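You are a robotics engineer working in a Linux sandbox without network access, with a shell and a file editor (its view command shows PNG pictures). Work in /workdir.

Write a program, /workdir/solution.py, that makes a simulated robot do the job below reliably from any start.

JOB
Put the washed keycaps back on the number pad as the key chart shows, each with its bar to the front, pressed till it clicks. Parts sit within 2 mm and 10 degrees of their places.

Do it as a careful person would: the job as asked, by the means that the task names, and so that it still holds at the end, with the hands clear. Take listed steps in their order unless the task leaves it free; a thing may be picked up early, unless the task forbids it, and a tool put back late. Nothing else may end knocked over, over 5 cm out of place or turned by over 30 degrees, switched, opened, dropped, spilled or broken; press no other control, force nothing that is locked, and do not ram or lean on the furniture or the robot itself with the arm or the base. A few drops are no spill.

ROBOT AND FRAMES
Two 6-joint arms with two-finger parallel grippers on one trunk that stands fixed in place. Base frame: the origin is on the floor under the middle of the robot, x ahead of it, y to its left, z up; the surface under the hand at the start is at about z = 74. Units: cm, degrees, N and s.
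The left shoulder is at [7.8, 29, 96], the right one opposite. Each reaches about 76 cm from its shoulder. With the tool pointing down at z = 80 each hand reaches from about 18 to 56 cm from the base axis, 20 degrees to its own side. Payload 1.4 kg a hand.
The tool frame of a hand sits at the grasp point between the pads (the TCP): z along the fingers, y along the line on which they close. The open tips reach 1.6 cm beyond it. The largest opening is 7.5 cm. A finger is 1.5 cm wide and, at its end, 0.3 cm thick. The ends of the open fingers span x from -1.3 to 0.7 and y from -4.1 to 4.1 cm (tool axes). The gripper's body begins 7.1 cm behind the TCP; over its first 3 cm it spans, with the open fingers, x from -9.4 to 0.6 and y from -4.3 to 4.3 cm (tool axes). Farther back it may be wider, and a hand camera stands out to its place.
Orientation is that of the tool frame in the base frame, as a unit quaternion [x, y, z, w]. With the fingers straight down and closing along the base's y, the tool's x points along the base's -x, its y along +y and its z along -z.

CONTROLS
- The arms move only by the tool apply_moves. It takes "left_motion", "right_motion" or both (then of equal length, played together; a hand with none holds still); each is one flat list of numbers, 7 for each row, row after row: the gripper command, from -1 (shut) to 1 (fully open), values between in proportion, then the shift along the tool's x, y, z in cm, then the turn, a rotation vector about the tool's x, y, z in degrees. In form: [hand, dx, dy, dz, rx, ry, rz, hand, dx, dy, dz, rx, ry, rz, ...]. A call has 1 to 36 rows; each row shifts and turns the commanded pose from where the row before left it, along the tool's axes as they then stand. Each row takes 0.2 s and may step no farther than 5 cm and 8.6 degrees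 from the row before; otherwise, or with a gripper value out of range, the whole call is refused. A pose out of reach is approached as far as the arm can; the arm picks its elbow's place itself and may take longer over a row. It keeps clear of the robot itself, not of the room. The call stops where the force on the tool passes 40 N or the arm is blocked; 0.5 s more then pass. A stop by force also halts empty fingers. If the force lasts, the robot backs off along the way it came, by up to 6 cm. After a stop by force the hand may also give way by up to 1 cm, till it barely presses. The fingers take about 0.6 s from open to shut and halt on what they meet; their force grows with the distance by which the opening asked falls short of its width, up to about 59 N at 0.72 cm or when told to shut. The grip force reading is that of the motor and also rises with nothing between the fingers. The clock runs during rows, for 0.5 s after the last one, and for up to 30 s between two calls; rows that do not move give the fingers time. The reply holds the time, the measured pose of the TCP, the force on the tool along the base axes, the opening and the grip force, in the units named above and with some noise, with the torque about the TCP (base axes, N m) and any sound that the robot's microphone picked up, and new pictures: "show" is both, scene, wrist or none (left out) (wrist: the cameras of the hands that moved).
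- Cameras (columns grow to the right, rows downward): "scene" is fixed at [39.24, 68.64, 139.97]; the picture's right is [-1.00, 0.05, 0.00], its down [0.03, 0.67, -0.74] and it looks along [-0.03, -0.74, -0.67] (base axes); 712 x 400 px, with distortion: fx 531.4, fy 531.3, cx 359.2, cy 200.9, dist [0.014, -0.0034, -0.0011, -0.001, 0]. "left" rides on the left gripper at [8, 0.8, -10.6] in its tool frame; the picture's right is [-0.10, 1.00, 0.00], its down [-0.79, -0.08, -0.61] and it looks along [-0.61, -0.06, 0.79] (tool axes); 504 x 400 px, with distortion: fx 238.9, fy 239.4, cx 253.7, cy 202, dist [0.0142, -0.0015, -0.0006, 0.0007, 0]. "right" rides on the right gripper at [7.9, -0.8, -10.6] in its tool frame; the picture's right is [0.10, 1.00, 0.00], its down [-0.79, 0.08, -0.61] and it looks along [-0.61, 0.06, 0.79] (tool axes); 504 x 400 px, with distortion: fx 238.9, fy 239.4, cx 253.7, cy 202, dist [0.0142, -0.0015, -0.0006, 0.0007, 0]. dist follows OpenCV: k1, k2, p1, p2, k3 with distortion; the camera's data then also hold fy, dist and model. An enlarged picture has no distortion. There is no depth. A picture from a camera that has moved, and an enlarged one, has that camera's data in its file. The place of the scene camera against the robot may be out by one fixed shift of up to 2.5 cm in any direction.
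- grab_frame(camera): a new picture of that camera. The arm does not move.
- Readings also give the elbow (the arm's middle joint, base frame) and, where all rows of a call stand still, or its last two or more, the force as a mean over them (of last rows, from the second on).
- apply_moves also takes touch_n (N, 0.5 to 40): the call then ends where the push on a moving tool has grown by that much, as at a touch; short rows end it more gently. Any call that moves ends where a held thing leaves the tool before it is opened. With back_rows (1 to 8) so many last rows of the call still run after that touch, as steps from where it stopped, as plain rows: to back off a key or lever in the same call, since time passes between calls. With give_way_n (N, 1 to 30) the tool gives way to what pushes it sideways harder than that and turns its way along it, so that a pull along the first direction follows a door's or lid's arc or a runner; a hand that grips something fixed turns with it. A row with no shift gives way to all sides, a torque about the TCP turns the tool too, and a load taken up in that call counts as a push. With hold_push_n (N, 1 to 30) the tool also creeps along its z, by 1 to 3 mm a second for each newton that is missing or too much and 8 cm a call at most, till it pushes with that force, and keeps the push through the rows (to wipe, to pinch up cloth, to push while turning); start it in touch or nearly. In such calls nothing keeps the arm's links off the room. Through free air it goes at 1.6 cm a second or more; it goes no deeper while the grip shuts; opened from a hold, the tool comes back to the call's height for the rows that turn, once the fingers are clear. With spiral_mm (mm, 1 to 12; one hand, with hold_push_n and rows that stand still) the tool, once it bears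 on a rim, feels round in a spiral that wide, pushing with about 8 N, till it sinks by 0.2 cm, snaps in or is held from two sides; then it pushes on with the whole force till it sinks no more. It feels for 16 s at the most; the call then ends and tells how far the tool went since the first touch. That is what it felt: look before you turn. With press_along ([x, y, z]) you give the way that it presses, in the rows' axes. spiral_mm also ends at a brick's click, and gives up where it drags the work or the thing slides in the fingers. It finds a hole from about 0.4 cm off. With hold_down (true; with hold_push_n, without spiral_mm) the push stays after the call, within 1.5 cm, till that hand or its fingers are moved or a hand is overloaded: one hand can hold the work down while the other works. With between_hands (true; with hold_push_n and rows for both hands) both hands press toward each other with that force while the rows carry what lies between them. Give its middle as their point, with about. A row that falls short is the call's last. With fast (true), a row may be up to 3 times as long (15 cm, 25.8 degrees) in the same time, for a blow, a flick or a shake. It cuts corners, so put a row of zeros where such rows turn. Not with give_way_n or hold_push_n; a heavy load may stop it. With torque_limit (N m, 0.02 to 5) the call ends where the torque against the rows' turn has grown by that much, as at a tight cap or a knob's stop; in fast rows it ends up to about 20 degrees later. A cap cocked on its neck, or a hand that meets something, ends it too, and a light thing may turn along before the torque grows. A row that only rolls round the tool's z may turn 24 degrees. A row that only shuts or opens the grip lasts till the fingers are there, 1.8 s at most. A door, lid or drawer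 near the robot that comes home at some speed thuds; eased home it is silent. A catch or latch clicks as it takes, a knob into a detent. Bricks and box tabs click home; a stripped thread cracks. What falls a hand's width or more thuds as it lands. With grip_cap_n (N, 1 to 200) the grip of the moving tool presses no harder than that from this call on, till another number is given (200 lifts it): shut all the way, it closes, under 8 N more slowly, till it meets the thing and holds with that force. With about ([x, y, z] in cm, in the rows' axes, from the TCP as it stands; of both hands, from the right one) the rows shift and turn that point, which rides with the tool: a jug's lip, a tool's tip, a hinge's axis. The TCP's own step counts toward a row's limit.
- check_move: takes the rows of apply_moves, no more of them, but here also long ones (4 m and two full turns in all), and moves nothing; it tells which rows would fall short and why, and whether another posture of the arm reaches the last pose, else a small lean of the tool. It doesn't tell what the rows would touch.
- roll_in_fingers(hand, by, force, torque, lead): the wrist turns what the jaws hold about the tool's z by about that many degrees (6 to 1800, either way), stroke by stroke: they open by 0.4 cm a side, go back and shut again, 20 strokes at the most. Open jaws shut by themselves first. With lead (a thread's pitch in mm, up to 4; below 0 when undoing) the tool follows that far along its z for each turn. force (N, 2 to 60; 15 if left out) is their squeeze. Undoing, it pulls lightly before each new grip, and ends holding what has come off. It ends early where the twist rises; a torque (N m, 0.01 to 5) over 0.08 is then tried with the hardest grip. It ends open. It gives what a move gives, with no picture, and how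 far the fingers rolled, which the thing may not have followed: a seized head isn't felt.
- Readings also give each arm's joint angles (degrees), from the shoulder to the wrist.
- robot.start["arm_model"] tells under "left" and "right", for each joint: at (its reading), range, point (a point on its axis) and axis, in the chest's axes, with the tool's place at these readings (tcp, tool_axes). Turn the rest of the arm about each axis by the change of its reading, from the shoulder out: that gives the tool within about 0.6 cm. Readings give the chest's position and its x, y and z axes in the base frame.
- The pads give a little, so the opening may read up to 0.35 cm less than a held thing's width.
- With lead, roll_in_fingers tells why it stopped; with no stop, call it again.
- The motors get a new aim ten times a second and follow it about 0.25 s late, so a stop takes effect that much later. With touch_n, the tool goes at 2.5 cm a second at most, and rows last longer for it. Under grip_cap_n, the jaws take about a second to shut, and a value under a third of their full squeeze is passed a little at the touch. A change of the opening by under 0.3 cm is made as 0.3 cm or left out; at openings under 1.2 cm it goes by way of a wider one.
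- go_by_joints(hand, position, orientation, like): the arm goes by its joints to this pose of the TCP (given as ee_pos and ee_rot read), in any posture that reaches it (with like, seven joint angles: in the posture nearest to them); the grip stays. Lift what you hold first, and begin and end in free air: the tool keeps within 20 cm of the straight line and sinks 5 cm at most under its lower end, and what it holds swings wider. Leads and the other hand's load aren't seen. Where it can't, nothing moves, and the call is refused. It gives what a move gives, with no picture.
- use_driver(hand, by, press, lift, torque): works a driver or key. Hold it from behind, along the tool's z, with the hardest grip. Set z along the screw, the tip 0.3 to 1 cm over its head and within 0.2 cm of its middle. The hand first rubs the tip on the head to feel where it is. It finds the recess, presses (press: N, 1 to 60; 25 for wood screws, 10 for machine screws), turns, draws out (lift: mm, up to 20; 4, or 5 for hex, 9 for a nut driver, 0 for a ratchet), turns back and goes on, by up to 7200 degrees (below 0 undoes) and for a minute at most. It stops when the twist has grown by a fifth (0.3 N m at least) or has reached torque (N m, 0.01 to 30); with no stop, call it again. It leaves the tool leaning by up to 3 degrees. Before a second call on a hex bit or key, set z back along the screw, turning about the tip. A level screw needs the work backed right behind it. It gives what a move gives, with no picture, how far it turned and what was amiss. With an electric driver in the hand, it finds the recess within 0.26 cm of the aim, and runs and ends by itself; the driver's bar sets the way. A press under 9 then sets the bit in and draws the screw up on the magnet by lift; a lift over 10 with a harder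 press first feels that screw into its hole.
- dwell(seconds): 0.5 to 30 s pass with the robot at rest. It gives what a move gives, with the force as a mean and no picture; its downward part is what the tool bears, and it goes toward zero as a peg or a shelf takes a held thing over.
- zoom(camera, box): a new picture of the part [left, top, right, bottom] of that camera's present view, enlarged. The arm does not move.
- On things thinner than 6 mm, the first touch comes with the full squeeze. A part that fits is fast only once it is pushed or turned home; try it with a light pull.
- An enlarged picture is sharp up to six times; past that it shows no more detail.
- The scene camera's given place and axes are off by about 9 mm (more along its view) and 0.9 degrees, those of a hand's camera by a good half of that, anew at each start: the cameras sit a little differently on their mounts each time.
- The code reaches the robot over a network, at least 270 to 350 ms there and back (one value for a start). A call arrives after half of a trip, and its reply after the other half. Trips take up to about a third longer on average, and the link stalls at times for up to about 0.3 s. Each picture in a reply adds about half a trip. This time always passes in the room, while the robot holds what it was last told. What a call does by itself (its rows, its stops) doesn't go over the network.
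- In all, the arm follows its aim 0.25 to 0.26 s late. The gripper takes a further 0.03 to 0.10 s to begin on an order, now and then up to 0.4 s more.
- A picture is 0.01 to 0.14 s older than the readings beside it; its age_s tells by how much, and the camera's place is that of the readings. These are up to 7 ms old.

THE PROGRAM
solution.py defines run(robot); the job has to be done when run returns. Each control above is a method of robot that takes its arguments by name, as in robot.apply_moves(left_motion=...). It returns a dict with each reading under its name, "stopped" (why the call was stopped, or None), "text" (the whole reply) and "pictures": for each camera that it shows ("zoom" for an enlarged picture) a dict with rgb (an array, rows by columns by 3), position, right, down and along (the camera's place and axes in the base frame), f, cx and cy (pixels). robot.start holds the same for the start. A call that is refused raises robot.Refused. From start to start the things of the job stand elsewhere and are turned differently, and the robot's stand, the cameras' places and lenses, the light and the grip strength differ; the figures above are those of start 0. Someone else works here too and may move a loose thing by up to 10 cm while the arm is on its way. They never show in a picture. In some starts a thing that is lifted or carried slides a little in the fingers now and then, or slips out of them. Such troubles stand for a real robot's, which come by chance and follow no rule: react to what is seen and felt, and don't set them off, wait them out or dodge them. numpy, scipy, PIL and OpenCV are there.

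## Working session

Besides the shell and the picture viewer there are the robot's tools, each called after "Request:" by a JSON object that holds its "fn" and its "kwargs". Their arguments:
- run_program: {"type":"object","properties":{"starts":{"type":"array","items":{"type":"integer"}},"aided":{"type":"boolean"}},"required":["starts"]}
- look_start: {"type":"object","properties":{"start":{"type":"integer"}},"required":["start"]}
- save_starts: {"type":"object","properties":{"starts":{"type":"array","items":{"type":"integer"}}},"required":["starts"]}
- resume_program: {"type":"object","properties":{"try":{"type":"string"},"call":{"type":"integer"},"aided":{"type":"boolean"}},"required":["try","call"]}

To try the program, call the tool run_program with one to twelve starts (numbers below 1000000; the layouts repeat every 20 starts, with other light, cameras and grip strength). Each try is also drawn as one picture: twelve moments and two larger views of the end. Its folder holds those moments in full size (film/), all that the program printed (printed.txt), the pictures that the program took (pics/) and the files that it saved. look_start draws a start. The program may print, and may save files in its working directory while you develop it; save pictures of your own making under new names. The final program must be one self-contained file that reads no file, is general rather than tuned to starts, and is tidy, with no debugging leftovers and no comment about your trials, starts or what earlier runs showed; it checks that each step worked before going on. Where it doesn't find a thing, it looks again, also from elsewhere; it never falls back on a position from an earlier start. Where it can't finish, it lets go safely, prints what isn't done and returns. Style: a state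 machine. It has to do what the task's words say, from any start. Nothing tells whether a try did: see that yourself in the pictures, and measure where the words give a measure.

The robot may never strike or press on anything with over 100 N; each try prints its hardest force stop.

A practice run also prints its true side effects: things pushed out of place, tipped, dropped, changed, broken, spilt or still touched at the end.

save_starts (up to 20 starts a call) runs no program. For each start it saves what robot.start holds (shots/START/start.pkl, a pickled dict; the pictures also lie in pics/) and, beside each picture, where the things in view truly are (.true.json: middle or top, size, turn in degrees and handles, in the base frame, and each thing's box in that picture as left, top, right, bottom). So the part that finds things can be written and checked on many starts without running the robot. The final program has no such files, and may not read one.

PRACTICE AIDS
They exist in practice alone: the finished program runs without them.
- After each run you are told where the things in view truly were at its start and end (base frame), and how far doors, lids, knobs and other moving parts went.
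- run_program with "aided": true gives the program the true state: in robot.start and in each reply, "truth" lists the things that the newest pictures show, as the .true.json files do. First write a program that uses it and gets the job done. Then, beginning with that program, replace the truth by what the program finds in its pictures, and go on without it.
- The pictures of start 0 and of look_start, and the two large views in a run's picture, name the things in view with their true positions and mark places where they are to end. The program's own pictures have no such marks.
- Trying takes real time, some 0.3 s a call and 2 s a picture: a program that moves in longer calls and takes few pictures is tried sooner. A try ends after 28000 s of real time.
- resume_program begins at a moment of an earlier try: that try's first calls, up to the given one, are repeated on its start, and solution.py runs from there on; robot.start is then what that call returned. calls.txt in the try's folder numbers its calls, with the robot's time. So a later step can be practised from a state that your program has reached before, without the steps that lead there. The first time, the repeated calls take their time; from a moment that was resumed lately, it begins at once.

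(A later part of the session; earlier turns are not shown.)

```bash
cd /workdir; cat src/60_plan* src/70_job*
```

```text
# ---------------------------------------------------------------- choosing a grasp

GRIP_HEIGHT = 0.58  # of the fingertips over a cap's foot: low enough to hold, high enough to fit between keys
GRIP_MARGIN, HOVER = 1.6, 2.2
TILTS = np.arange(-25, 46, 5)
MAX_SEATING_TILT, MIN_ROOM = 30, 8
LENS = np.vstack([rectangle([1.6, 2.4], z) for z in (-12.2, -9)]) + [8, 0, 0]

# reach: the tool's pose over the cap as it lies; hold: the cap's pose in the tool; goal: the tool's pose to set it down.
Plan = namedtuple('Plan', 'arm reach hold width goal', defaults=[None])


def fingers_at(point, yaw, tilt, lowest=0.6):
    """The tool pose whose lowest fingertip corner is level with the point; lowest: how far that corner is centred."""
    R = pointing(yaw, tilt)
    middle = R @ [0.54 * lowest * np.clip(tilt / 25, -1, 1), 0, 1.55]
    corner = R @ [0.54 * np.sign(tilt), 0, 1.55]
    return pose(point - np.r_[middle[:2], corner[2]], R)


def hand_points(opening):
    """Points on the outside of the open fingers and of the camera, in the tool frame."""
    rows = [[x, side * (opening / 2 + y + 0.25 * (TIP_Z - z)), z] for z in (1.55, 0.5, -0.5) for side in (1, -1)
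            for x in (0.6, 0, -0.54 - 0.9 * (TIP_Z - z)) for y in (0, 0.3)]
    return np.vstack([rows, LENS])


def strain(arm, poses):
    """The cost of working at these tool poses and just above them; infinite beyond the arm's reach."""
    above = poses.copy()
    above[..., 2, 3] += HOVER + 0.8
    room = np.minimum(arm.room(poses), arm.room(above))
    return np.where(room < MIN_ROOM, np.inf, np.maximum(0, 32 - room))


def grasps(belief, key):
    """All ways to take a loose cap by two sides: (cost, tilt, plan). A skewed cap squares up as the fingers shut."""
    cap = belief.loose[key]
    corners = apply(cap, cap_corners(key))
    point = np.r_[apply(cap, UP * CAP_HEIGHT / 2)[:2], corners[:, 2].min() + GRIP_HEIGHT]
    options = []
    for axis, sign in product(range(2), (1, -1)):
        across, width = cap[:3, axis] * sign, 2 * (CAP_FOOT + EXTRA[key][axis])
        if abs(across[2]) > 0.3:
            continue
        yaw = np.degrees(np.arctan2(-across[0], across[1]))
        for skew in (0, 12, -12, 24, -24):
            poses = np.array([fingers_at(point, yaw + skew, tilt) for tilt in TILTS])
            points = hand_points(width + GRIP_MARGIN)
            free = belief.clearance(np.array([apply(T, points) for T in poses]), key)
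            for arm in belief.arms:
                costs = strain(arm, poses) + abs(skew) + 80 * np.maximum(0, 0.5 - free) + 2 * width
                options += [(cost, tilt, Plan(arm, inv(cap) @ T, inv(fingers_at(point, yaw, tilt)) @ cap, width))
                            for cost, tilt, T in zip(costs, TILTS, poses) if np.isfinite(cost)]
    return options


def plan_seating(belief, key, options):
    """The best of the grasps with which the cap can go straight onto its switch, or None."""
    best = 70, None
    for cost, tilt, plan in options if lean_of(belief.loose[key]) < 20 else []:
        if -10 <= tilt <= MAX_SEATING_TILT:
            cost += strain(plan.arm, belief.seat(key) @ inv(plan.hold)) + abs(tilt - 3) + 3 * plan.arm.parked
            best = min(best, (cost, plan), key=lambda option: option[0])
    log('  seating cost', round(float(best[0]), 1))  # dev
    return best[1]


def free_spots(belief, key):
    """A few roomy places on the table that both arms reach well."""
    grid = np.array([[x, y, TABLE_Z] for x in np.arange(30, 44.0) for y in np.arange(-16, 17.0)])
    free = belief.clearance(grid[:, None] + UP * 0.1, key)
    spots = []
    for side in (-7, 0, 7):
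        cost = 4 * np.maximum(0, 4.5 - free) ** 2 + 0.5 * norm(grid[:, :2] - [36, side], axis=1)
        spots.append(grid[cost.argmin()])
    return spots


def work_left(belief, R):
    """How far from being seated a cap is that is let go with these axes (... by 3 by 3)."""
    lean = np.degrees(np.arccos(np.clip(R[..., 2, 2], -1, 1)))
    yaw = np.degrees(np.arctan2(R[..., 1, 0] - R[..., 0, 1], R[..., 0, 0] + R[..., 1, 1]))
    upright = np.abs(wrap(yaw - yaw_of(belief.pad))) / 3 + 2 * lean
    on_side = 250 + 60 * np.abs(R[..., 1, 2]) + np.abs(lean - 100)
    return np.where(lean < 45, upright, np.where(lean < 122, on_side, 600))


def plan_regrasp(belief, key, options):
    """The best way to set the cap down nearer, better turned or more upright, or None."""
    turns = list(product(range(-180, 180, 15), TILTS))
    goals = np.array([fingers_at(spot + UP * GRIP_HEIGHT, *each) for spot in free_spots(belief, key) for each in turns])
    free = belief.clearance(np.einsum('gij,nj->gni', goals[:, :3, :3], LENS) + goals[:, None, :3, 3], key)
    effort = {arm: strain(arm, goals) + 80 * np.maximum(0, 0.5 - free) for arm in belief.arms}
    best = np.inf, None
    for cost, tilt, plan in options:
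        costs = cost + abs(tilt) / 4 + effort[plan.arm] + work_left(belief, goals[:, :3, :3] @ plan.hold[:3, :3])
        best = min(best, (costs.min(), plan._replace(goal=goals[costs.argmin()])), key=lambda option: option[0])
    log('  regrasp cost', round(float(best[0]), 1))  # dev
    return best[1]


def plan_view(arms, point, distance):
    """An arm and a tool pose from which a point of the table shows in the free upper part of the picture."""
    turns = list(product(range(-30, 31, 10), TILTS))
    best = np.inf, None, None
    for arm in arms:
        ahead = apply(arm.mount, distance * np.array([0, -0.42, 0.91]))
        poses = np.array([pose(point - pointing(*each) @ ahead, pointing(*each)) for each in turns])
        costs = (strain(arm, poses) + np.abs(turns) @ [0.3, 0.5] + 3 * np.maximum(0, poses[:, 0, 3] - 52)
                 + 4 * arm.parked - 0.3 * point[1] * arm.side)
        best = min(best, (costs.min(), arm, poses[costs.argmin()]), key=lambda option: option[0])
    return best[1:]


# ---------------------------------------------------------------- the job

CARRY_Z = PAD_Z + RIM_Z + HOVER + GRIP_HEIGHT + TIP_Z
PRESS_FORCES = (14, 20, 25, 29)


class State(Enum):
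    CALIBRATE = auto()
    FIND_PAD = auto()
    SEARCH = auto()
    CHOOSE = auto()
    APPROACH = auto()
    GRASP = auto()
    CARRY = auto()
    INSERT = auto()
    PRESS = auto()
    SET_DOWN = auto()
    RELEASE = auto()
    INSPECT = auto()
    DONE = auto()


class Job:
    def __init__(self, robot):
        self.arms = [Arm(robot, hand) for hand in ('left', 'right')]
        self.belief = Belief(self.arms)
        self.key = self.plan = self.target = self.hold = None
        self.views, self.clicked, self.tries = [], set(), Counter()
        self.press_force = PRESS_FORCES[0]

    def run(self):
        state = State.CALIBRATE
        while state is not State.DONE:
            dev_state(self, state)  # dev
            state = getattr(self, state.name.lower())()
        for arm in self.arms:
            arm.park()

    # ---- helpers

    def use(self, arm):
        for other in self.arms:
            if other is not arm:
                other.park()
        self.arm = arm
        return arm

    def again(self, what, limit):
        """Count one more try of something; False once there have been too many."""
        self.tries[what, self.key] += 1
        return self.tries[what, self.key] <= limit

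    def unplaced(self):
        return [key for key in CHART if key not in self.belief.seated]

    def missing(self):
        return [key for key in self.unplaced() if key not in self.belief.loose]

    def view(self, point, distance, arms=None):
        arm, T = plan_view(arms or self.arms, np.r_[point[:2], TABLE_Z], distance)
        if arm:
            self.use(arm).travel(T, CARRY_Z, [OPEN] if self.hold is None else [])
        return arm

    def hidden(self, margin=0.06):
        """What the hand hides of the picture, a held cap included."""
        held = [] if self.hold is None else [cap_body(self.key, 0.15) @ inv(self.hold) @ self.arm.mount]
        return np.array([*self.arm.fingers(margin), *held])

    def spot_pad(self):
        """Look for the pad anywhere in view."""
        arm, belief = self.arm, self.belief
        for guess in pad_guesses(arm.look(), arm.camera, self.hidden(0.25))[:2]:
            guess = inv(arm.camera) @ guess
            picture = arm.look(apply(arm.camera, guess[:3, 3]), np.clip(guess[2, 3] / 11, 1, 3))
            T, share, cov = catch_pad(picture, guess, belief.seated, self.hidden())
            log('  spot_pad', (arm.camera @ T)[:3, 3], round(yaw_of(arm.camera @ T)), round(share, 2))  # dev
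            if share > PAD_SHARE and lean_of(arm.camera @ T) < 10:
                belief.saw_pad(arm, T, cov)
                return True
        return False

    def spot_cap(self, point, reach=1.2):
        """Look closely at a point of the table. Gives the name and pose of the cap that stands there."""
        arm = self.arm
        point = np.r_[point[:2], TABLE_Z + 0.6]
        picture = arm.look(point, np.clip(norm(point - arm.camera[:3, 3]) / 4, 3, 6))
        (likeness, key, guess), *rest = read_print(picture, arm.camera, point, reach=reach)
        log('  read', key, round(float(likeness), 2), rest[0][1], round(float(rest[0][0]), 2))  # dev
        if likeness > LIKENESS and key in self.unplaced():
            T, share, cov = fit_cap(picture, key, inv(arm.camera) @ guess, arm.fingers(), [1, 1, 1, 3, 3, 8], 0.1)
            if share > CAP_SHARE:
                return key, self.belief.saw_cap(arm, key, T, cov)
            log('  POOR cap fit', share)  # dev
        return None, None

    def scan(self):
        """Read the caps in view that are not yet known."""
        arm, blanks = self.arm, 0
        for point in cap_guesses(arm.look(), arm.camera, arm.fingers(0.25)):
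            if self.missing() and blanks < 2 and self.belief.clearance(point[None]) > 0.8:
                blanks += self.spot_cap(point)[0] is None

    def see_held(self, zoom):
        """Fit the held cap and the pad in one picture. Gives the pad's pose as the arm sees it, or None."""
        arm, belief = self.arm, self.belief
        cap = (arm.tool @ self.hold)[:3, 3]
        toward = apply(belief.pad, UP * 2) - cap
        picture = arm.look(cap + toward * min(0.5, 1.6 / norm(toward)), zoom)
        U, share, _ = fit_cap(picture, self.key, inv(arm.mount) @ self.hold, arm.fingers(), [0.4, 0.4, 0.4, 8, 8, 5], 0.5)
        log('  held', twist_of(inv(self.plan.hold) @ arm.mount @ U), round(share, 2), arm.opening)  # dev
        if share > CAP_SHARE:
            self.hold = arm.mount @ U
        guess = inv(arm.camera) @ belief.pad
        for search, depth in ((0.6, 0), (1.5, 0), (1.5, 0.7), (1.5, -0.7)):
            T, share, cov = fit_pad(picture, shifted(guess, UP * depth), belief.seated, self.hidden(), [1, 1, 1, 2, 2, 3], search)
            log('  pad', round(share, 2))  # dev
            if share > PAD_SHARE:
                return belief.saw_pad(arm, T, cov)
        return None

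    # ---- states

    def calibrate(self):
        for arm in self.arms:
            arm.park()
            arm.calibrate()
        return State.FIND_PAD

    def find_pad(self):
        for arm in self.arms:
            self.view(self.belief.pad[:3, 3], 29, [arm])
            self.spot_pad()
            self.scan()
        y = self.belief.pad[1, 3]
        self.views = [(37, y - 12), (58, y - 16), (37, y + 14), (57, y + 20), (47, y + 26), (46, y - 24), (64, y), (32, y)]
        return State.SEARCH

    def search(self):
        if not self.missing() or not self.views:
            return State.CHOOSE
        if self.view(self.views.pop(0), 29):
            self.scan()
        return State.SEARCH

    def choose(self):
        belief = self.belief
        keys = [key for key in belief.loose if self.tries['pick', key] < 4]
        if not keys:
            return State.INSPECT
        self.key = max(keys, key=lambda key: belief.seat(key)[0, 3] - 0.1 * belief.seat(key)[1, 3])
        self.again('pick', 4)
        options = grasps(belief, self.key)
        self.plan = plan_seating(belief, self.key, options) or plan_regrasp(belief, self.key, options)
        return State.APPROACH if self.plan else State.CHOOSE

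    def approach(self):
        plan, cap = self.plan, self.belief.loose[self.key]
        log('  plan', plan.arm.hand, 'tilt', round(np.degrees(np.arcsin(-(cap @ plan.reach)[2, 0]))), 'regrasp' * (plan.goal is not None))  # dev
        self.use(plan.arm).travel(shifted(cap @ plan.reach, UP * HOVER), CARRY_Z, [plan.width + GRIP_MARGIN])
        key, self.target = self.spot_cap(cap[:3, 3], 1.5)
        if key != self.key:
            del self.belief.loose[self.key]
            return State.CHOOSE
        return State.GRASP

    def grasp(self):
        arm, plan = self.arm, self.plan
        for attempt in range(3):
            arm.land(self.target @ plan.reach, HOVER if attempt == 0 else 1.0)
            picture = arm.look(apply(self.target, UP * 0.6), 4.5)
            T, share, cov = fit_cap(picture, self.key, inv(arm.camera) @ self.target, arm.fingers(), [1, 1, 1, 3, 3, 5], 0.5)
            if share < CAP_SHARE:
                return State.CHOOSE
            self.target = self.belief.saw_cap(arm, self.key, T, cov)
            miss = apply(arm.tool, UP * TIP_Z) - apply(self.target @ plan.reach, UP * TIP_Z)
            log('  at grasp', miss, round(share, 2))  # dev
            if norm(miss[:2]) < 0.25 and abs(miss[2]) < 0.14:
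                break
        arm.send([0, 0, 0, 0])
        log('  shut', arm.opening)  # dev
        if abs(arm.opening - plan.width + 0.35) > 0.35:
            return State.RELEASE
        self.hold = plan.hold
        del self.belief.loose[self.key]
        return State.CARRY

    def carry(self):
        arm, plan = self.arm, self.plan
        goal = self.belief.seat(self.key, RIM_Z) @ inv(self.hold) if plan.goal is None else plan.goal
        arm.travel(shifted(goal, UP * HOVER), CARRY_Z)
        if 'left the tool' in arm.text or arm.opening < 1:
            return State.RELEASE
        return State.INSERT if plan.goal is None else State.SET_DOWN

    def insert(self):
        arm, belief = self.arm, self.belief
        pad, trim = self.see_held(2.7), np.zeros(3)
        for attempt in range(5):
            if pad is None:
                return State.DONE
            arm.land(shifted(belief.seat(self.key, REST_Z, pad), trim) @ inv(self.hold), 1.8, 3)
            pad = self.see_held(3.2)
            if pad is None:
                return State.DONE
            miss = twist_of(pose(-SPOT[self.key]) @ inv(pad) @ arm.tool @ self.hold)
            log('  INSERT', miss)  # dev
            if norm(miss[:2]) < 0.12 and miss[2] < 1.73:
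                return State.PRESS
            trim[:2] -= 0.6 * pad[:2, :2] @ miss[:2]
        return State.DONE

    def press(self):
        arm, posture = self.arm, self.arm.q
        for force in PRESS_FORCES:
            if force >= self.press_force and arm.press(posture, force):
                self.press_force = force
                self.clicked.add(self.key)
                break
        log('  PRESS', force, self.key in self.clicked)  # dev
        arm.send(arm.between(arm.aim, posture, 3.0) + [posture])
        self.belief.seated[self.key] = pose(SPOT[self.key] + UP * SEAT_Z)
        return State.RELEASE

    def set_down(self):
        arm, goal = self.arm, self.plan.goal
        arm.land(shifted(goal, -0.4 * UP), 1.8)
        cap = goal @ self.hold
        self.belief.loose[self.key] = flat_pose(*cap[:2, 3], TABLE_Z, yaw_of(cap))
        return State.RELEASE

    def release(self):
        arm, self.hold = self.arm, None
        opening = max(arm.opening, 1.3) + (0.5 if self.key in self.belief.seated else 1.2)
        arm.send([opening, opening, opening, *arm.rise(arm.tool[2, 3] + 2)])
        dev_release(self)  # dev
        return State.CHOOSE

    def inspect(self):
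        self.view(self.belief.pad[:3, 3], 22)
        self.spot_pad()
        return State.DONE


def run(robot):
    Job(robot).run()
```

```bash
cd /workdir; cat dev/tools.py dev/rl.py dev/lib.py dev/mont.py dev/t_plan.py dev/t_find2.py; head -c 600 src/25_legends.py; ls runs
```

```text
import pickle, os, glob, builtins, time
np.set_printoptions(precision=2,suppress=True,linewidth=200)
def log(*a):
    if os.path.exists('.link'):
        with open('dev.txt','a') as f: builtins.print(*a,file=f)
    else: builtins.print(*a)
def sheet(ims,n,out='/workdir/v/m.png',scale=1,labels=None):
    H=max(i.shape[0] for i in ims);W=max(i.shape[1] for i in ims);T=[]
    for k,i in enumerate(ims):
        t=np.zeros((H,W,3),np.uint8);t[:i.shape[0],:i.shape[1]]=np.clip(i if i.ndim==3 else i[...,None],0,255)
        t=cv2.resize(t,None,fx=scale,fy=scale,interpolation=cv2.INTER_AREA)
        if labels is not None: cv2.putText(t,str(labels[k]),(2,12),0,0.45,(255,255,0),1)
        T.append(t)
    while len(T)%n:T.append(T[0]*0)
    cv2.imwrite(out,np.vstack([np.hstack(T[i:i+n]) for i in range(0,len(T),n)])[...,::-1])
def draw(v,T,P,col=(0,255,0),im=None,s=1):
    if im is None: im=cv2.resize(np.clip(v.rgb*1.3,0,255).astype(np.uint8),None,fx=s,fy=s,interpolation=cv2.INTER_CUBIC)
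    for u in (v.pixels(apply(T,P[:,:3]))+.5)*s-.5:
        if np.abs(u).max()<5000: cv2.circle(im,tuple(np.round(u*16).astype(int)),8,col,-1,cv2.LINE_AA,4)
    return im
def read(r,h): return pose(r[h+'_ee_pos'],Rotation.from_quat(r[h+'_ee_rot']).as_matrix())
HIST=[];CALLS=[0]
def dev_move(a,r,steps):
    CALLS[0]+=1
    HIST.append(('move',a.hand,np.array([q for g,q in steps]),a.q.copy(),a.offset.copy(),{k:v for k,v in r.items() if k not in('pictures','text','truth')}))
    extra=[l for l in r['text'].split('\n') if not l.startswith(('left_','right_','chest','clock','left joints','right joints','truth','stops so far'))]
    if extra:log('   TEXT',CALLS[0],extra)
def dev_look(a,shot):
    CALLS[0]+=1
    HIST.append(('look',a.hand,{k:v for k,v in shot.items() if k!='rgb'},a.q.copy(),a.offset.copy(),a.opening,a.mount.copy(),CALLS[0],a.camera))
def truth(r):
    return {t['name'].split()[0]:t for t in r.get('truth',[])}
def dev_state(j,state):
    b=j.belief
    HIST.append(('state',state.name,j.key,CALLS[0],b.pad.copy(),dict(b.loose),dict(b.seated),j.hold))
    HIST.append(('job',CALLS[0],state.name,freeze(j)))
    log(CALLS[0],state.name,j.key,round(time.time()-T0))
def dev_release(j):
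    a,b=j.arm,j.belief
    if j.key not in b.seated:return
    p=a.look(apply(b.pad,SPOT[j.key]*.7+UP*2.5),2.7)
    T,sh,cov=fit_pad(p,inv(a.camera)@b.pad,b.seated,a.fingers(),[1,1,1,2,2,3],.8)
    U,sh2,_=fit_cap(p,j.key,T@b.seated[j.key],a.fingers(),[.3,.3,.3,5,5,5],.2)
    log('  AFTER',twist_of(pose(-SPOT[j.key])@inv(T)@U),round(sh,2),round(sh2,2))
def freeze(j):
    import copy
    def f(v):
        if isinstance(v,Arm):return('ARM',v.hand)
        if isinstance(v,Plan):return('PLAN',[f(x) for x in v])
        if isinstance(v,(list,tuple)):return type(v)(f(x) for x in v)
        if isinstance(v,State):return('STATE',v.name)
        if isinstance(v,dict) and any(isinstance(k,Arm) for k in v):return('BYARM',{k.hand:x for k,x in v.items()})
        return copy.deepcopy(v)
    d=lambda o:{k:f(v) for k,v in vars(o).items() if k not in('robot','wide','chain','belief','arms')}
    return d(j),d(j.belief),[d(a) for a in j.arms]
def thaw(robot,run,call,last=True):
    st,H=pickle.load(open(glob.glob(f'/workdir/runs/{run}*/log.pkl')[0],'rb'))
    now=robot.start;robot.start=st;j=Job(robot);A={a.hand:a for a in j.arms}
    _,_,state,(dj,db,da)=[h for h in H if h[0]=='job' and h[1]==call][-1 if last else 0]
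    def g(v):
        if isinstance(v,tuple) and len(v)==2 and isinstance(v[0],str):
            if v[0]=='ARM':return A[v[1]]
            if v[0]=='PLAN':return Plan(*[g(x) for x in v[1]])
            if v[0]=='STATE':return State[v[1]]
            if v[0]=='BYARM':return{A[k]:x for k,x in v[1].items()}
        if isinstance(v,(list,tuple)):return type(v)(g(x) for x in v)
        return v
    for o,d in zip([j,j.belief]+j.arms,[dj,db]+da):
        for k,v in d.items():setattr(o,k,g(v))
    CALLS[0]=call;return j,State[state]
def old_arm(robot,run,call,hand='left'):
    st,H=pickle.load(open(glob.glob(f'/workdir/runs/{run}*/log.pkl')[0],'rb'));robot.start=st;a=Arm(robot,hand)
    for h in [h for h in H if h[0] in('move','look')][:call]:
        if h[1]!=hand:continue
        a.q,a.offset=h[3],h[4]
        if h[0]=='move':a.aim=h[2][-1] if not h[5]['stopped'] else h[3];a.opening=h[5][hand+'_opening']
        else:a.mount=h[6]
    CALLS[0]=call;return a
T0=time.time()
if 'Job' in globals():
  _run=run
  def run(robot):
    try:globals().get('experiment',_run)(robot)
    except Exception:
        import traceback;log(traceback.format_exc());raise
    finally:
        pickle.dump(({k:v for k,v in robot.start.items()},HIST),open('log.pkl','wb'));log('END',CALLS[0],round(time.time()-T0))
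exec(open('/workdir/dev/lib.py').read())
import json,sys
class Look:pass
def load(run):
    d=glob.glob(f'/workdir/runs/{run}*')[0];st,H=pickle.load(open(d+'/log.pkl','rb'));fs=sorted(glob.glob(d+'/pics/*zoom.png'));L={};k=0;S=None
    for h in H:
        if h[0]=='state':S=h
        if h[0]=='look':
            l=Look();_,l.hand,l.shot,l.q,l.offset,l.opening,l.mount,l.call,l.camera=h;l.file=fs[k];k+=1
            _,l.state,l.key,_,l.pad,l.loose,l.seated,l.hold=S;L[l.call]=l;l.fingers=finger_bodies(l.opening)@l.mount
    return st,H,L
def pic(l): return Picture(dict(l.shot,rgb=cv2.imread(l.file)[...,::-1]))
def show_fit(p,T,marks,s=2,im=None,gain=1.3):
    if im is None: im=cv2.resize(np.clip(p.rgb*gain,0,255).astype(np.uint8),None,fx=s,fy=s,interpolation=cv2.INTER_CUBIC)
    uv,n=p.normals(T,marks);m,st,_=p.edges(uv,n,marks[:,6].astype(int),2.)
    ok=(np.abs(m)<1)&(st>6);draw(p,T,marks[ok],(0,255,0),im,s);draw(p,T,marks[~ok&(st>6)],(255,255,0),im,s);draw(p,T,marks[st<=6],(0,255,255),im,s);return im
LAST=[None]
_fit=Picture.fit
def _f(self,T,marks_at,*a,**k):
    r=_fit(self,T,marks_at,*a,**k);LAST[0]=marks_at;return r
Picture.fit=_f
import glob as _g
for _f in sorted(_g.glob('/workdir/src/[0-9]*.py'))+['/workdir/dev/tools.py']: exec(compile(open(_f).read(),_f,'exec'))
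import sys,cv2,numpy as np
out=sys.argv[1];n=int(sys.argv[2]);fs=sys.argv[3:]
ims=[cv2.imread(f) for f in fs]
H=max(i.shape[0] for i in ims);W=max(i.shape[1] for i in ims)
T=[]
for f,i in zip(fs,ims):
    t=np.zeros((H,W,3),np.uint8);t[:i.shape[0],:i.shape[1]]=i
    cv2.putText(t,f.split('/')[-1][:-4],(3,14),0,0.5,(0,255,255),1);T.append(t)
while len(T)%n:T.append(T[0]*0)
cv2.imwrite(out,np.vstack([np.hstack(T[i:i+n]) for i in range(0,len(T),n)]))
exec(open('/workdir/dev/lib.py').read())
import json
def truths(s):
    th={}
    for f in glob.glob(f'/workdir/shots/{s%20}/pics/*.true.json'):
        for t in json.load(open(f))['things']: th[t['name'].split()[0]]=t
    return th
log=lambda *a:None
class R:pass
for s in range(20):
    r=R();r.start=pickle.load(open(f'/workdir/shots/{s}/start.pkl','rb'));A=[Arm(r,h) for h in('left','right')];b=Belief(A);th=truths(s)
    p=th.pop('number');b.pad=flat_pose(*p['centre'][:2],PAD_Z,p['yaw'])
    b.loose={k:flat_pose(*t['centre'][:2],74,t['yaw']) for k,t in th.items()}
    out=[];t=time.time()
    for k in sorted(th,key=lambda k:-b.seat(k)[0,3]):
        txt=k+':'
        for n in range(4):
            o=grasps(b,k);pl=plan_seating(b,k,o)
            if pl is None: pl=plan_regrasp(b,k,o)
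            if pl is None: txt+='NONE';break
            T=b.loose[k]@pl.reach;tilt=np.degrees(np.arcsin(-T[2,0]));sk=np.degrees(norm(Rotation.from_matrix((pl.reach@pl.hold)[:3,:3]).as_rotvec()))
            txt+=f"{pl.arm.hand[0]}{tilt:.0f}"+(f"s{sk:.0f}" if sk>1 else '')
            if pl.goal is None:break
            C=pl.goal@pl.hold;b.loose[k]=flat_pose(*C[:2,3],74,yaw_of(C));txt+='>'
        del b.loose[k];out.append(txt)
    print(s,p['centre'][:2],p['yaw'],' '.join(out),round(time.time()-t,1))
exec(open('/workdir/dev/lib.py').read())
import json
def truths(s):
    th={}
    for f in glob.glob(f'/workdir/shots/{s%20}/pics/*.true.json'):
        for t in json.load(open(f))['things']: th[t['name'].split()[0]]=t
    return th
ims=[]
for r,s in (('016_start100',0),('016_start109',9)):
    st,H,_=pickle.load(open(f'/workdir/runs/{r}/log.pkl','rb'));th=truths(s)
    for h in H[4:]:
        if h[0]!='look' or h[5]<5:continue
        _,hand,shot,q,off,op,mount=h;ch=Chain(st,hand);p=Picture(shot);cam=ch.tool(q)@mount;B=finger_bodies(op,.25)@mount
        if p.f<300:
            G=pad_guesses(p,cam,B);C=cap_guesses(p,cam,B);print(hand)
            t=time.time();T,sh,cov=catch_pad(p,inv(cam)@G[0],{},B);W=cam@T;print('  wide pad',W[:3,3],round(yaw_of(W)),round(lean_of(W),1),round(sh,2),round(time.time()-t,1))
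            fix=cam
            if sh>.7:fix=flat_pose(*th['number']['centre'][:2],74.2,th['number']['yaw'])@inv(T)
            C=cap_guesses(p,fix,B)
        elif p.f<500:
            if p.sees(inv(cam),G[0][None,:3,3],NONE:=np.zeros((0,6,4))).all():
                t=time.time();T,sh,cov=catch_pad(p,inv(cam)@G[0],{},B);W=cam@T;print('  tile pad',W[:3,3],round(yaw_of(W)),round(lean_of(W),1),round(sh,2),round(time.time()-t,1))
            for c in C[:0]:
                if not p.inside(p.pixels(apply(inv(fix),c)),25):continue
                t=time.time();R=read_print(p,fix,c);k=min(th,key=lambda k:norm(np.array(th[k]['centre'][:2])-c[:2]));d=norm(np.array(th[k]['centre'][:2])-c[:2])
                T,sh,cov=fit_cap(p,R[0][1],inv(fix)@R[0][2],B,[1,1,1,3,3,8],0)
                print('      ',k if d<2.5 else '-',th[k]['yaw'],[(b,round(float(a),2),round(yaw_of(T))) for a,b,T in R[:2]],round(sh,2),round(time.time()-t,1))


# Outlines of the printed symbols (ink on the left), as x y pairs in steps of 0.04 mm.
LEGENDS = {
    'lock': '-40 57 -42 54 -42 16 -41 7 -37 -2 -31 -6 -22 -9 -12 -8 -2 0 4 -8 16 -7 18 -4 17 57 4 58 1 56 -1 14 '
            '-6 7 -14 4 -22 8 -24 16 -25 55 -29 58 | 125 51 120 57 110 59 99 57 90 49 82 56 75 59 64 58 54 51 52 '
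            '52 49 58 37 58 35 54 36 -6 49 -8 52 -4 53 33 56 42 62 46 69 44 73 38 74 -4 76 -7 87 -8 90 -6 92 37 '
            '95 42 101 46 108 44 111 38 113 -6 116 -8 128 -6 129 -4 128 42 | -130 76 -130 -6 -128 -8 -119 -8 -114 '
            '-5 -114 47 -112 48 -108 44 002_start0
003_start13
004_start0
005_start0
006_start20
007_start20
008_start0
009_start20
010_start20
011_start20
012_start20
013_start20
014_start20
015_start20
016_start100
016_start109
017_start24
018_start24
019_start24
020_start24
021_start24
022_start24
```

```bash
cd /workdir; ls runs/019_start24; cat runs/019_start24/dev.txt | cut -c1-220 | sed -n 1,260p
```

```text
calls.txt
dev.txt
film
film.png
log.pkl
pics
printed.txt
solution.py
0 CALIBRATE None 0
mount left [-0.31 -0.01 -0.69  0.27  0.26 -0.45] 0.9090909090909091
mount right [ 0.8  -0.11  0.11  0.26  0.78  0.18] 1.0
4 FIND_PAD None 3
  spot_pad [48.5  14.43 74.01] -90 0.99
    PAD MOVED [ 1.5  -9.43  0.19  1.23  1.47 89.57]
    pad miss [0.   0.   0.19 1.72 0.16 0.  ] offset [-0.36  0.5  -0.73  1.19  1.19  0.51]
  read six 0.96 nine 0.91
    cap six [48.39  1.1  73.97] -40 miss [ 0.07 -0.08  0.36]
  read two 0.97 three 0.79
    cap two [53.67 -4.73 73.97] -104 miss [ 0.07 -0.05  0.35]
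  read five 0.94 six 0.86
    cap five [44.15  6.96 74.01] -85 miss [-0.01 -0.02  0.52]
  read one 0.97 two 0.73
    cap one [49.5   6.84 73.96] -90 miss [0.07 0.12 0.55]
  read eight 0.93 six 0.87
    cap eight [56.01 23.   73.96] -95 miss [ 0.1  -0.03  0.37]
  read dot 0.61 star 0.5
  read eight 0.73 six 0.71
  spot_pad [46.74 14.55 74.14] -92 0.59
  spot_pad [62.16 14.13 73.98] -5 0.31
  read star 0.95 slash 0.72
    cap star [42.58 26.79 74.  ] -44 miss [-0.21 -1.85 -0.71]
  read dot 0.95 seven 0.56
    cap dot [42.31 32.93 74.02] 77 miss [-0.08 -0.54 -1.01]
  read one 0.61 dot 0.61
  read minus 0.96 lock 0.83
    cap minus [55.23 42.95 73.96] -67 miss [0.19 0.02 0.39]
  read four 0.97 eight 0.69
    cap four [49.89 30.9  74.01] -100 miss [-0.04 -0.01  0.24]
  read three 0.94 eight 0.83
    cap three [55.95 34.93 73.99] -54 miss [ 0.03 -0.18 -0.13]
  read dot 0.66 four 0.59
28 SEARCH None 32
  read slash 0.96 minus 0.7
    cap slash [29.8  -6.06 74.06] -78 miss [-0.2   0.36  0.09]
  read lock 0.93 minus 0.76
    cap lock [37.93  9.   74.06] -53 miss [-0.12 -0.7   0.49]
  read seven 0.94 two 0.73
    cap seven [35.78  3.54 74.05] -114 miss [-0.08  0.17  0.62]
  read nine 0.96 six 0.9
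    cap nine [40.07 -2.97 74.01] -83 miss [-0.03  0.1   0.52]
  read dot 0.66 star 0.54
36 SEARCH None 40
  read zero 0.94 nine 0.85
    cap zero [65.86 -8.94 73.97] -100 miss [ 0.15 -0.09  0.94]
  read eight 0.72 nine 0.7
  read dot 0.63 eight 0.47
41 SEARCH None 43
  read plus 0.96 star 0.69
    cap plus [32.06 22.57 74.01] -126 miss [-0.06  0.27 -0.39]
  read dot 0.64 star 0.56
  read eight 0.69 nine 0.68
46 SEARCH None 47
  read three 0.94 eight 0.84
    cap three [54.65 36.21 73.95] -53 miss [ 0.22 -0.23  0.3 ]
  read dot 0.63 star 0.57
  read dot 0.67 one 0.65
51 SEARCH None 51
  read minus 0.99 lock 0.83
    cap minus [53.6  44.1  73.98] -65 miss [ 0.03 -0.54  0.49]
  read enter 0.9 dot 0.83
    cap enter [48.94 36.6  74.05] 3 miss [-0.09 -0.26  0.05]
55 SEARCH None 54
55 CHOOSE None 54
  seating cost 5.6
55 APPROACH minus 54
  plan left tilt 5 
  read minus 0.98 lock 0.83
    cap minus [53.69 43.82 74.01] -65 miss [-0.09  0.62 -0.18]
57 GRASP minus 57
    landed [ 0.04 -0.19  0.48 -0.44  0.09 -0.29] [-1  1  1 -1 -1 -1]
    cap minus [53.75 43.88 74.  ] -65 miss [-0.01  0.46 -0.44]
  at grasp [0.03 0.01 0.  ] 1.0
  shut 1.58
60 CARRY minus 61
   TEXT 61 ['stopped in row 12 (left hand): the held thing left the tool; the commanded pose is now the measured one']
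61 RELEASE minus 64
62 CHOOSE minus 66
  seating cost 5.6
62 APPROACH star 66
  plan left tilt 5 
  read star 0.97 plus 0.68
    cap star [41.85 27.8  73.99] -43 miss [0.03 0.44 0.1 ]
64 GRASP star 68
    landed [-0.09  0.27  0.21  0.    0.11 -0.05] [-1  1  1 -1 -1 -1]
    cap star [41.83 27.57 73.95] -43 miss [ 0.09  0.6  -0.16]
  at grasp [-0.19  0.29 -0.16] 1.0
    landed [ 0.04  0.03 -0.01  0.27 -0.23  0.29] [-1  1  1 -1 -1 -1]
    cap star [41.87 27.57 73.97] -43 miss [ 0.05  0.53 -0.06]
  at grasp [-0.07  0.02 -0.03] 1.0
  shut 1.62
69 CARRY star 74
70 INSERT star 77
  held [ 0.07  0.01  0.3   0.37 -0.03  0.79] 1.0 1.62
  pad 0.98
    pad miss [ 0.04  0.24 -0.24  0.61 -0.69  0.3 ] offset [-0.35  0.53 -0.72  0.61  2.09  0.44]
    landed [-0.12  0.13  0.11  0.01  0.17 -0.13] [-1  1  1 -1 -1 -1]
  held [ 0.05  0.    0.34  0.01 -0.75  0.38] 1.0 1.62
  pad 0.96
    pad miss [-0.01 -0.    0.04  0.2  -0.46 -0.06] offset [-0.42  0.53 -0.8   0.55  2.23  0.52]
  INSERT [ 0.02 -0.03  1.62  0.02 -0.45 -0.53]
73 PRESS star 81
   TEXT 76 ['heard: snap']
  PRESS 25 True
77 RELEASE star 88
  AFTER [ 0.01  0.    1.51  0.15 -0.84 -0.5 ] 0.97 1.0
79 CHOOSE star 90
  seating cost 5.6
79 APPROACH slash 90
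  plan left tilt 5 
  read slash 0.98 plus 0.69
    cap slash [29.87 -6.32 74.  ] -79 miss [-0.11 -0.31  1.65]
81 GRASP slash 93
    landed [-0.19  0.08  0.    0.04  0.08 -0.5 ] [-1  1  1 -1 -1 -1]
    cap slash [29.72 -6.37 74.02] -79 miss [-0.04 -0.12  1.13]
  at grasp [-0.07 -0.01 -0.11] 1.0
  shut 1.6
84 CARRY slash 96
85 INSERT slash 99
  held [ 0.    0.15  0.17  0.98 -0.14 -0.6 ] 1.0 1.6
  pad 0.99
    pad miss [ 0.19 -0.25  0.22 -0.48  0.21 -0.2 ] offset [-0.4   0.44 -0.71  0.74  1.53  0.18]
    landed [ 0.05 -0.03 -0.09  0.07  0.06  0.04] [-1  1  1 -1 -1 -1]
  held [ 0.    0.11  0.21  1.07 -0.19 -0.52] 1.0 1.6
  pad 0.98
    pad miss [ 0.1   0.18  0.1  -0.15  0.34  0.16] offset [-0.18  0.34 -0.61  0.82  1.43  0.06]
  INSERT [-0.25  0.07  1.81 -0.24 -0.14  0.22]
    landed [-0.02 -0.31  0.77 -0.5   0.53  0.04] [-1  1  1 -1 -1 -1]
  held [ 0.    0.11  0.22  1.22 -0.15 -0.47] 1.0 1.6
  pad 0.98
    pad miss [ 0.12  0.11  0.04  0.    0.21 -0.01] offset [-0.08  0.32 -0.63  0.87  1.43 -0.02]
  INSERT [-0.04  0.01  1.58  0.08  0.36 -0.08]
90 PRESS slash 108
   TEXT 92 ['stops so far: 1', 'stopped in row 2 (left hand): the arm was blocked (hand on something outside); the commanded pose is now the measured one']
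  PRESS 29 False
   TEXT 93 ['stops so far: 1']
93 RELEASE slash 114
   TEXT 94 ['stops so far: 1']
  AFTER [-0.04  0.03  1.58  0.39  0.12 -1.3 ] 0.93 1.0
95 CHOOSE slash 116
  seating cost 5.6
95 APPROACH lock 116
  plan left tilt 5 
   TEXT 96 ['stops so far: 1']
  read lock 0.94 minus 0.78
    cap lock [38.17  8.84 74.  ] -52 miss [ 0.02 -0.84  0.67]
97 GRASP lock 118
   TEXT 98 ['stops so far: 1']
    landed [-0.2   0.84 -0.08  0.36 -0.17 -0.05] [-1  1  1 -1 -1 -1]
    cap lock [38.13  8.76 73.96] -52 miss [ 0.07 -0.71  0.28]
  at grasp [-0.46  0.06 -0.45] 1.0
   TEXT 100 ['stops so far: 1']
    landed [-0.05  0.54  0.39 -0.44  0.05 -0.2 ] [-1  1  1 -1 -1 -1]
    cap lock [38.1   8.73 73.98] -52 miss [ 0.03 -0.48  0.37]
  at grasp [-0.25  0.09 -0.47] 1.0
   TEXT 102 ['stops so far: 1']
    landed [ 0.02  0.73 -0.04 -0.22 -0.16  0.2 ] [-1  1  1 -1 -1 -1]
    cap lock [38.09  8.71 73.99] -52 miss [ 0.01 -0.38  0.48]
  at grasp [-0.18  0.02 -0.48] 1.0
   TEXT 104 ['stops so far: 1']
  shut 1.68
104 CARRY lock 126
   TEXT 105 ['stops so far: 1']
105 INSERT lock 128
  held [-0.    0.12  0.5   0.74  0.38  0.  ] 1.0 1.65
  pad 0.94
    pad miss [-0.08 -0.14 -0.14  0.21  0.16 -0.37] offset [-0.29  0.4  -0.63  0.86  1.3   0.05]
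   TEXT 107 ['stops so far: 1']
    landed [-0.16 -0.17  0.19  0.47  0.63  0.04] [-1  1  1 -1 -1 -1]
  held [-0.    0.12  0.5   0.93  0.25  0.06] 1.0 1.65
  pad 0.92
    pad miss [0.04 0.17 0.1  0.06 0.08 0.07] offset [-0.18  0.29 -0.56  0.9   1.32  0.03]
  INSERT [-0.32 -0.2   1.82 -0.26  0.55  0.  ]
   TEXT 109 ['stops so far: 1']
    landed [0.14 0.02 0.04 0.37 0.29 0.03] [-1  1  1 -1 -1 -1]
  held [-0.    0.13  0.49  1.14  0.19  0.13] 1.0 1.65
  pad 0.91
    pad miss [ 0.03  0.03  0.04  0.    0.07 -0.06] offset [-0.16  0.27 -0.55  0.92  1.32  0.02]
  INSERT [-0.05  0.02  1.59 -0.19  0.3   0.1 ]
110 PRESS lock 137
   TEXT 111 ['stops so far: 1']
   TEXT 112 ['stops so far: 2', 'stopped in row 2 (left hand): the arm was blocked (hand on something outside); the commanded pose is now the measured one']
  PRESS 29 False
   TEXT 113 ['stops so far: 2']
113 RELEASE lock 143
   TEXT 114 ['stops so far: 2']
  AFTER [-0.04  0.01  1.59  0.2   0.08  0.33] 0.87 1.0
115 CHOOSE lock 146
  seating cost 5.6
115 APPROACH nine 146
  plan left tilt 5 
   TEXT 116 ['stops so far: 2']
  read nine 0.96 six 0.89
    cap nine [40.15 -3.15 74.07] -83 miss [-0.24  0.42  0.82]
117 GRASP nine 149
   TEXT 118 ['stops so far: 2']
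    landed [-0.11  0.71 -0.11 -0.13 -0.18  0.02] [-1  1  1 -1 -1 -1]
    cap nine [40.03 -3.22 74.03] -83 miss [-0.06  0.34  0.51]
  at grasp [-0.12  0.12 -0.5 ] 1.0
   TEXT 120 ['stops so far: 2']
    landed [ 0.1   0.65 -0.03  0.22 -0.02  0.14] [-1  1  1 -1 -1 -1]
    cap nine [40.04 -3.22 74.02] -83 miss [-0.04  0.46  0.39]
  at grasp [-0.21  0.3  -0.51] 1.0
   TEXT 122 ['stops so far: 2']
    landed [-0.02  0.55 -0.37 -0.26  0.15  0.05] [-1  1  1 -1 -1 -1]
    cap nine [40.04 -3.23 73.98] -83 miss [0.02 0.12 0.49]
  at grasp [ 0.1  -0.05 -0.27] 1.0
   TEXT 124 ['stops so far: 2']
  shut 1.63
124 CARRY nine 156
   TEXT 125 ['stops so far: 2']
125 INSERT nine 158
  held [-0.    0.02  0.45  0.53 -0.05  0.63] 1.0 1.63
  pad 0.88
    pad miss [ 0.11  0.16  0.04  0.04 -0.12  1.73] offset [ 0.11  0.45 -0.51  0.99  1.35 -0.27]
   TEXT 127 ['stops so far: 2']
    landed [-0.09 -0.36  0.58  0.06  0.47 -0.17] [-1  1  1 -1 -1 -1]
  held [-0.    0.02  0.45  0.84 -0.48  0.51] 1.0 1.63
  pad 0.89
    pad miss [ 0.08  0.11  0.15 -0.02 -0.23  0.52] offset [ 0.2   0.31 -0.46  0.97  1.38 -0.31]
  INSERT [-0.25 -0.13  1.83  0.42 -0.03  0.03]
   TEXT 129 ['stops so far: 2']
    landed [ 0.13 -0.27  0.59 -0.13  0.14 -0.26] [-1  1  1 -1 -1 -1]
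  held [-0.01  0.02  0.45  0.9  -0.45  0.45] 1.0 1.63
  pad 0.9
    pad miss [ 0.05  0.01  0.05 -0.07 -0.07  0.1 ] offset [ 0.21  0.26 -0.45  0.95  1.37 -0.3 ]
  INSERT [ 0.01  0.02  1.6   0.08 -0.    0.16]
130 PRESS nine 167
   TEXT 131 ['heard: snap', 'stops so far: 2']
  PRESS 25 True
   TEXT 132 ['stops so far: 2']
132 RELEASE nine 171
   TEXT 133 ['stops so far: 2']
  AFTER [ 0.    0.02  1.49  0.66 -0.09  0.03] 0.9 1.0
134 CHOOSE nine 174
  seating cost 5.6
134 APPROACH eight 174
  plan left tilt 5 
   TEXT 135 ['stops so far: 2']
  read eight 0.96 six 0.9
    cap eight [55.94 23.51 74.01] -94 miss [ 0.03  0.88 -1.2 ]
136 GRASP eight 177
   TEXT 137 ['stops so far: 2']
    landed [ 0.07 -0.3   1.36 -0.85  0.42  0.15] [-1  1  1 -1 -1 -1]
    cap eight [55.98 23.28 73.99] -94 miss [ 0.02  0.76 -0.7 ]
  at grasp [-0.12  0.44 -0.28] 1.0
   TEXT 139 ['stops so far: 2']
    landed [ 0.12 -0.35  1.02 -0.6   0.18 -0.24] [-1  1  1 -1 -1 -1]
    cap eight [55.99 23.29 74.01] -94 miss [-0.01  0.71 -0.67]
  at grasp [-0.02  0.2  -0.12] 1.0
   TEXT 141 ['stops so far: 2']
  shut 1.65
141 CARRY eight 182
   TEXT 142 ['stops so far: 2']
142 INSERT eight 184
  held [ 0.15  0.    0.49 -0.72 -0.31  0.41] 1.0 1.65
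  pad 0.88
    pad miss [-0.19 -0.02 -0.23  0.55 -0.6  -0.32] offset [-0.04 -0.01  0.39  0.2   1.96 -0.27]
   TEXT 144 ['stops so far: 2']
```

View /workdir/runs/019_start24/film.png

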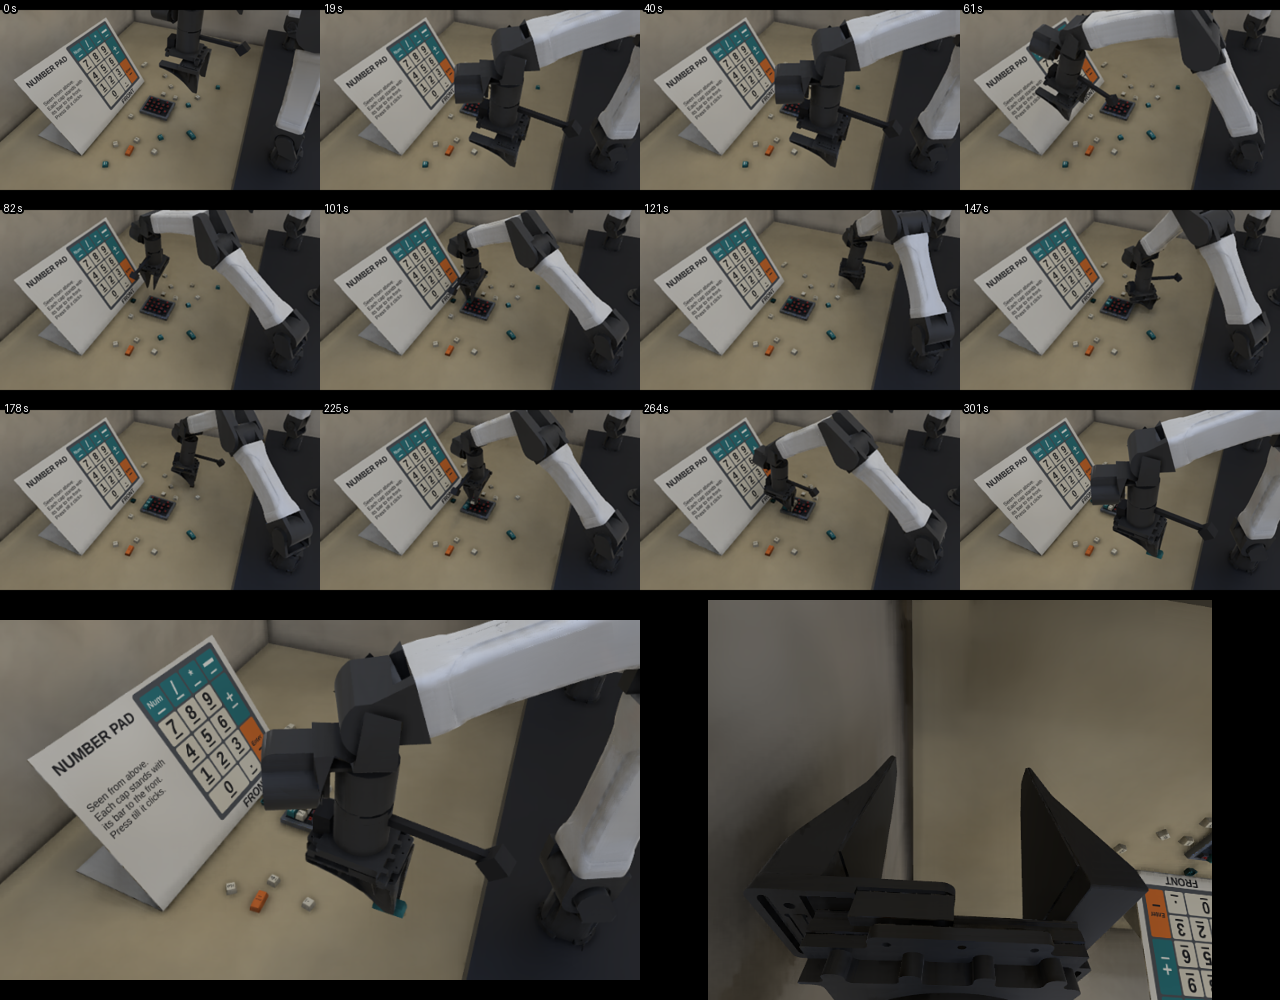

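```bash
cd /workdir; sed -n 260,400p runs/019_start24/dev.txt | cut -c1-200; cat runs/019_start24/printed.txt | head -30; sed -n 58,64p runs/019_start24/calls.txt | cut -c1-300; ls runs/019_start24/film
```

```text
   TEXT 144 ['stops so far: 2']
    landed [-0.    0.06  0.4  -0.1  -0.21 -0.09] [-1  1  1 -1 -1 -1]
  held [ 0.15  0.01  0.5  -0.55 -0.63  0.39] 1.0 1.65
  pad 0.86
    pad miss [ 0.03  0.02  0.11  0.23 -0.71 -0.23] offset [-0.08 -0.26  0.69 -0.04  2.13 -0.24]
  INSERT [-0.   -0.04  1.61  0.5  -0.3  -0.16]
145 PRESS eight 189
   TEXT 146 ['stops so far: 2']
   TEXT 147 ['stops so far: 3', 'stopped in row 2 (left hand): the arm was blocked (hand on something outside); the commanded pose is now the measured one']
  PRESS 29 False
   TEXT 148 ['stops so far: 3']
148 RELEASE eight 196
   TEXT 149 ['stops so far: 3']
  AFTER [ 0.02 -0.04  1.82  0.32 -0.06 -0.39] 0.81 1.0
150 CHOOSE eight 199
  seating cost 5.6
150 APPROACH seven 200
  plan left tilt 5 
   TEXT 151 ['stops so far: 3']
  read seven 0.94 dot 0.76
    cap seven [35.96  3.65 73.99] -113 miss [0.01 0.19 1.26]
152 GRASP seven 203
   TEXT 153 ['stops so far: 3']
    landed [-0.08  0.09  0.25  0.16 -1.23 -0.06] [-1  1  1 -1 -1 -1]
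    cap seven [35.84  3.6  73.99] -113 miss [0.01 0.39 0.91]
  at grasp [-0.4  -0.12 -0.1 ] 1.0
   TEXT 155 ['stops so far: 3']
    landed [ 0.05  0.1   0.28 -0.05 -1.26  0.05] [-1  1  1 -1 -1 -1]
    cap seven [35.83  3.66 74.  ] -113 miss [0.   0.28 0.9 ]
  at grasp [-0.38 -0.17 -0.14] 1.0
   TEXT 157 ['stops so far: 3']
    landed [ 0.04 -0.26  0.3  -0.13 -1.01  0.06] [-1  1  1 -1 -1 -1]
    cap seven [35.75  3.63 73.99] -113 miss [0.   0.38 0.73]
  at grasp [-0.14 -0.1   0.08] 1.0
   TEXT 159 ['stops so far: 3']
  shut 1.55
159 CARRY seven 210
   TEXT 160 ['stops so far: 3']
160 INSERT seven 212
  held [-0.01  0.23  0.08  0.82  1.72  0.72] 1.0 1.55
  pad 0.92
    pad miss [ 0.13 -0.18  0.12 -0.71  0.18 -0.5 ] offset [-0.09 -0.16  0.35  0.36  1.62 -0.32]
   TEXT 162 ['stops so far: 3']
    landed [ 0.07  0.03  0.23 -0.2  -0.27 -0.  ] [-1  1  1 -1 -1 -1]
  held [-0.02  0.22  0.1   1.23  1.72  0.76] 1.0 1.55
  pad 0.86
    pad miss [ 0.06  0.01  0.09 -0.16  0.07 -0.73] offset [-0.06 -0.2   0.3   0.39  1.55 -0.27]
  INSERT [ 0.04 -0.01  1.6   0.19 -0.5  -0.51]
163 PRESS seven 218
   TEXT 164 ['heard: snap', 'stops so far: 3']
  PRESS 25 True
   TEXT 165 ['stops so far: 3']
165 RELEASE seven 223
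   TEXT 166 ['stops so far: 3']
  AFTER [ 0.    0.03  1.48  0.66  0.1  -0.56] 0.88 1.0
167 CHOOSE seven 228
  seating cost 5.6
167 APPROACH plus 228
  plan left tilt 5 
   TEXT 168 ['stops so far: 3']
  read plus 0.96 star 0.71
    cap plus [32.42 22.54 73.96] -126 miss [0.11 0.54 0.2 ]
169 GRASP plus 230
   TEXT 170 ['stops so far: 3']
    landed [ 0.02  0.75 -0.38  0.24 -0.44  0.06] [-1  1  1 -1 -1 -1]
    cap plus [32.37 22.55 74.01] -126 miss [-0.01  0.53 -0.07]
  at grasp [-0.04 -0.12 -0.27] 1.0
   TEXT 172 ['stops so far: 3']
    landed [ 0.04  0.27  0.07  0.06 -0.4  -0.2 ] [-1  1  1 -1 -1 -1]
    cap plus [32.4  22.59 73.99] -126 miss [0.02 0.42 0.09]
  at grasp [-0.2  -0.05 -0.1 ] 1.0
   TEXT 174 ['stops so far: 3']
  shut 1.6
174 CARRY plus 236
   TEXT 175 ['stops so far: 3']
175 INSERT plus 238
  held [-0.    0.27  0.23  0.37  0.19  0.38] 1.0 1.6
  pad 0.84
    pad miss [-0.02  0.33 -0.21 -0.33  0.36  2.05] offset [ 0.5   0.1   0.    0.59  1.43 -0.97]
   TEXT 177 ['stops so far: 3']
    landed [-0.06 -0.51  0.94 -0.65 -0.47  0.02] [-1  1  1 -1 -1 -1]
  held [-0.03  0.28  0.23  0.91  1.74  1.39] 1.0 1.6
  pad 0.81
    pad miss [ 0.    0.    0.06 -0.05  0.1   0.28] offset [ 0.53  0.04  0.04  0.62  1.4  -0.98]
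  INSERT [ 0.14 -0.13  1.71  0.53  0.94  0.79]
   TEXT 179 ['stops so far: 3']
    landed [-0.1  -0.76  1.06  0.2  -0.06  0.14] [-1  1  1 -1 -1 -1]
  held [-0.03  0.28  0.23  0.79  1.83  1.29] 1.0 1.6
  pad 0.81
    pad miss [-0.02  0.01  0.04  0.15 -0.    0.13] offset [ 0.51 -0.    0.07  0.64  1.44 -1.01]
  INSERT [-0.16 -0.41  1.83 -0.6   0.36 -0.35]
   TEXT 181 ['stops so far: 3']
    landed [-0.01 -0.16 -0.22  0.28 -0.07  0.18] [-1  1  1 -1 -1 -1]
  held [-0.03  0.28  0.23  0.8   1.86  1.21] 1.0 1.6
  pad 0.79
  pad 0.79
  pad 0.39
  pad 0.79
   TEXT 183 ['stops so far: 3']
END 183 261
58 73.1 s apply_moves
59 73.5 s zoom
60 76.1 s apply_moves
61 79.9 s apply_moves
62 82.0 s apply_moves
63 84.5 s apply_moves
64 84.9 s zoom
00_0s.png
01_19s.png
02_40s.png
03_61s.png
04_82s.png
05_101s.png
06_121s.png
07_147s.png
08_178s.png
09_225s.png
10_264s.png
11_301s.png
```

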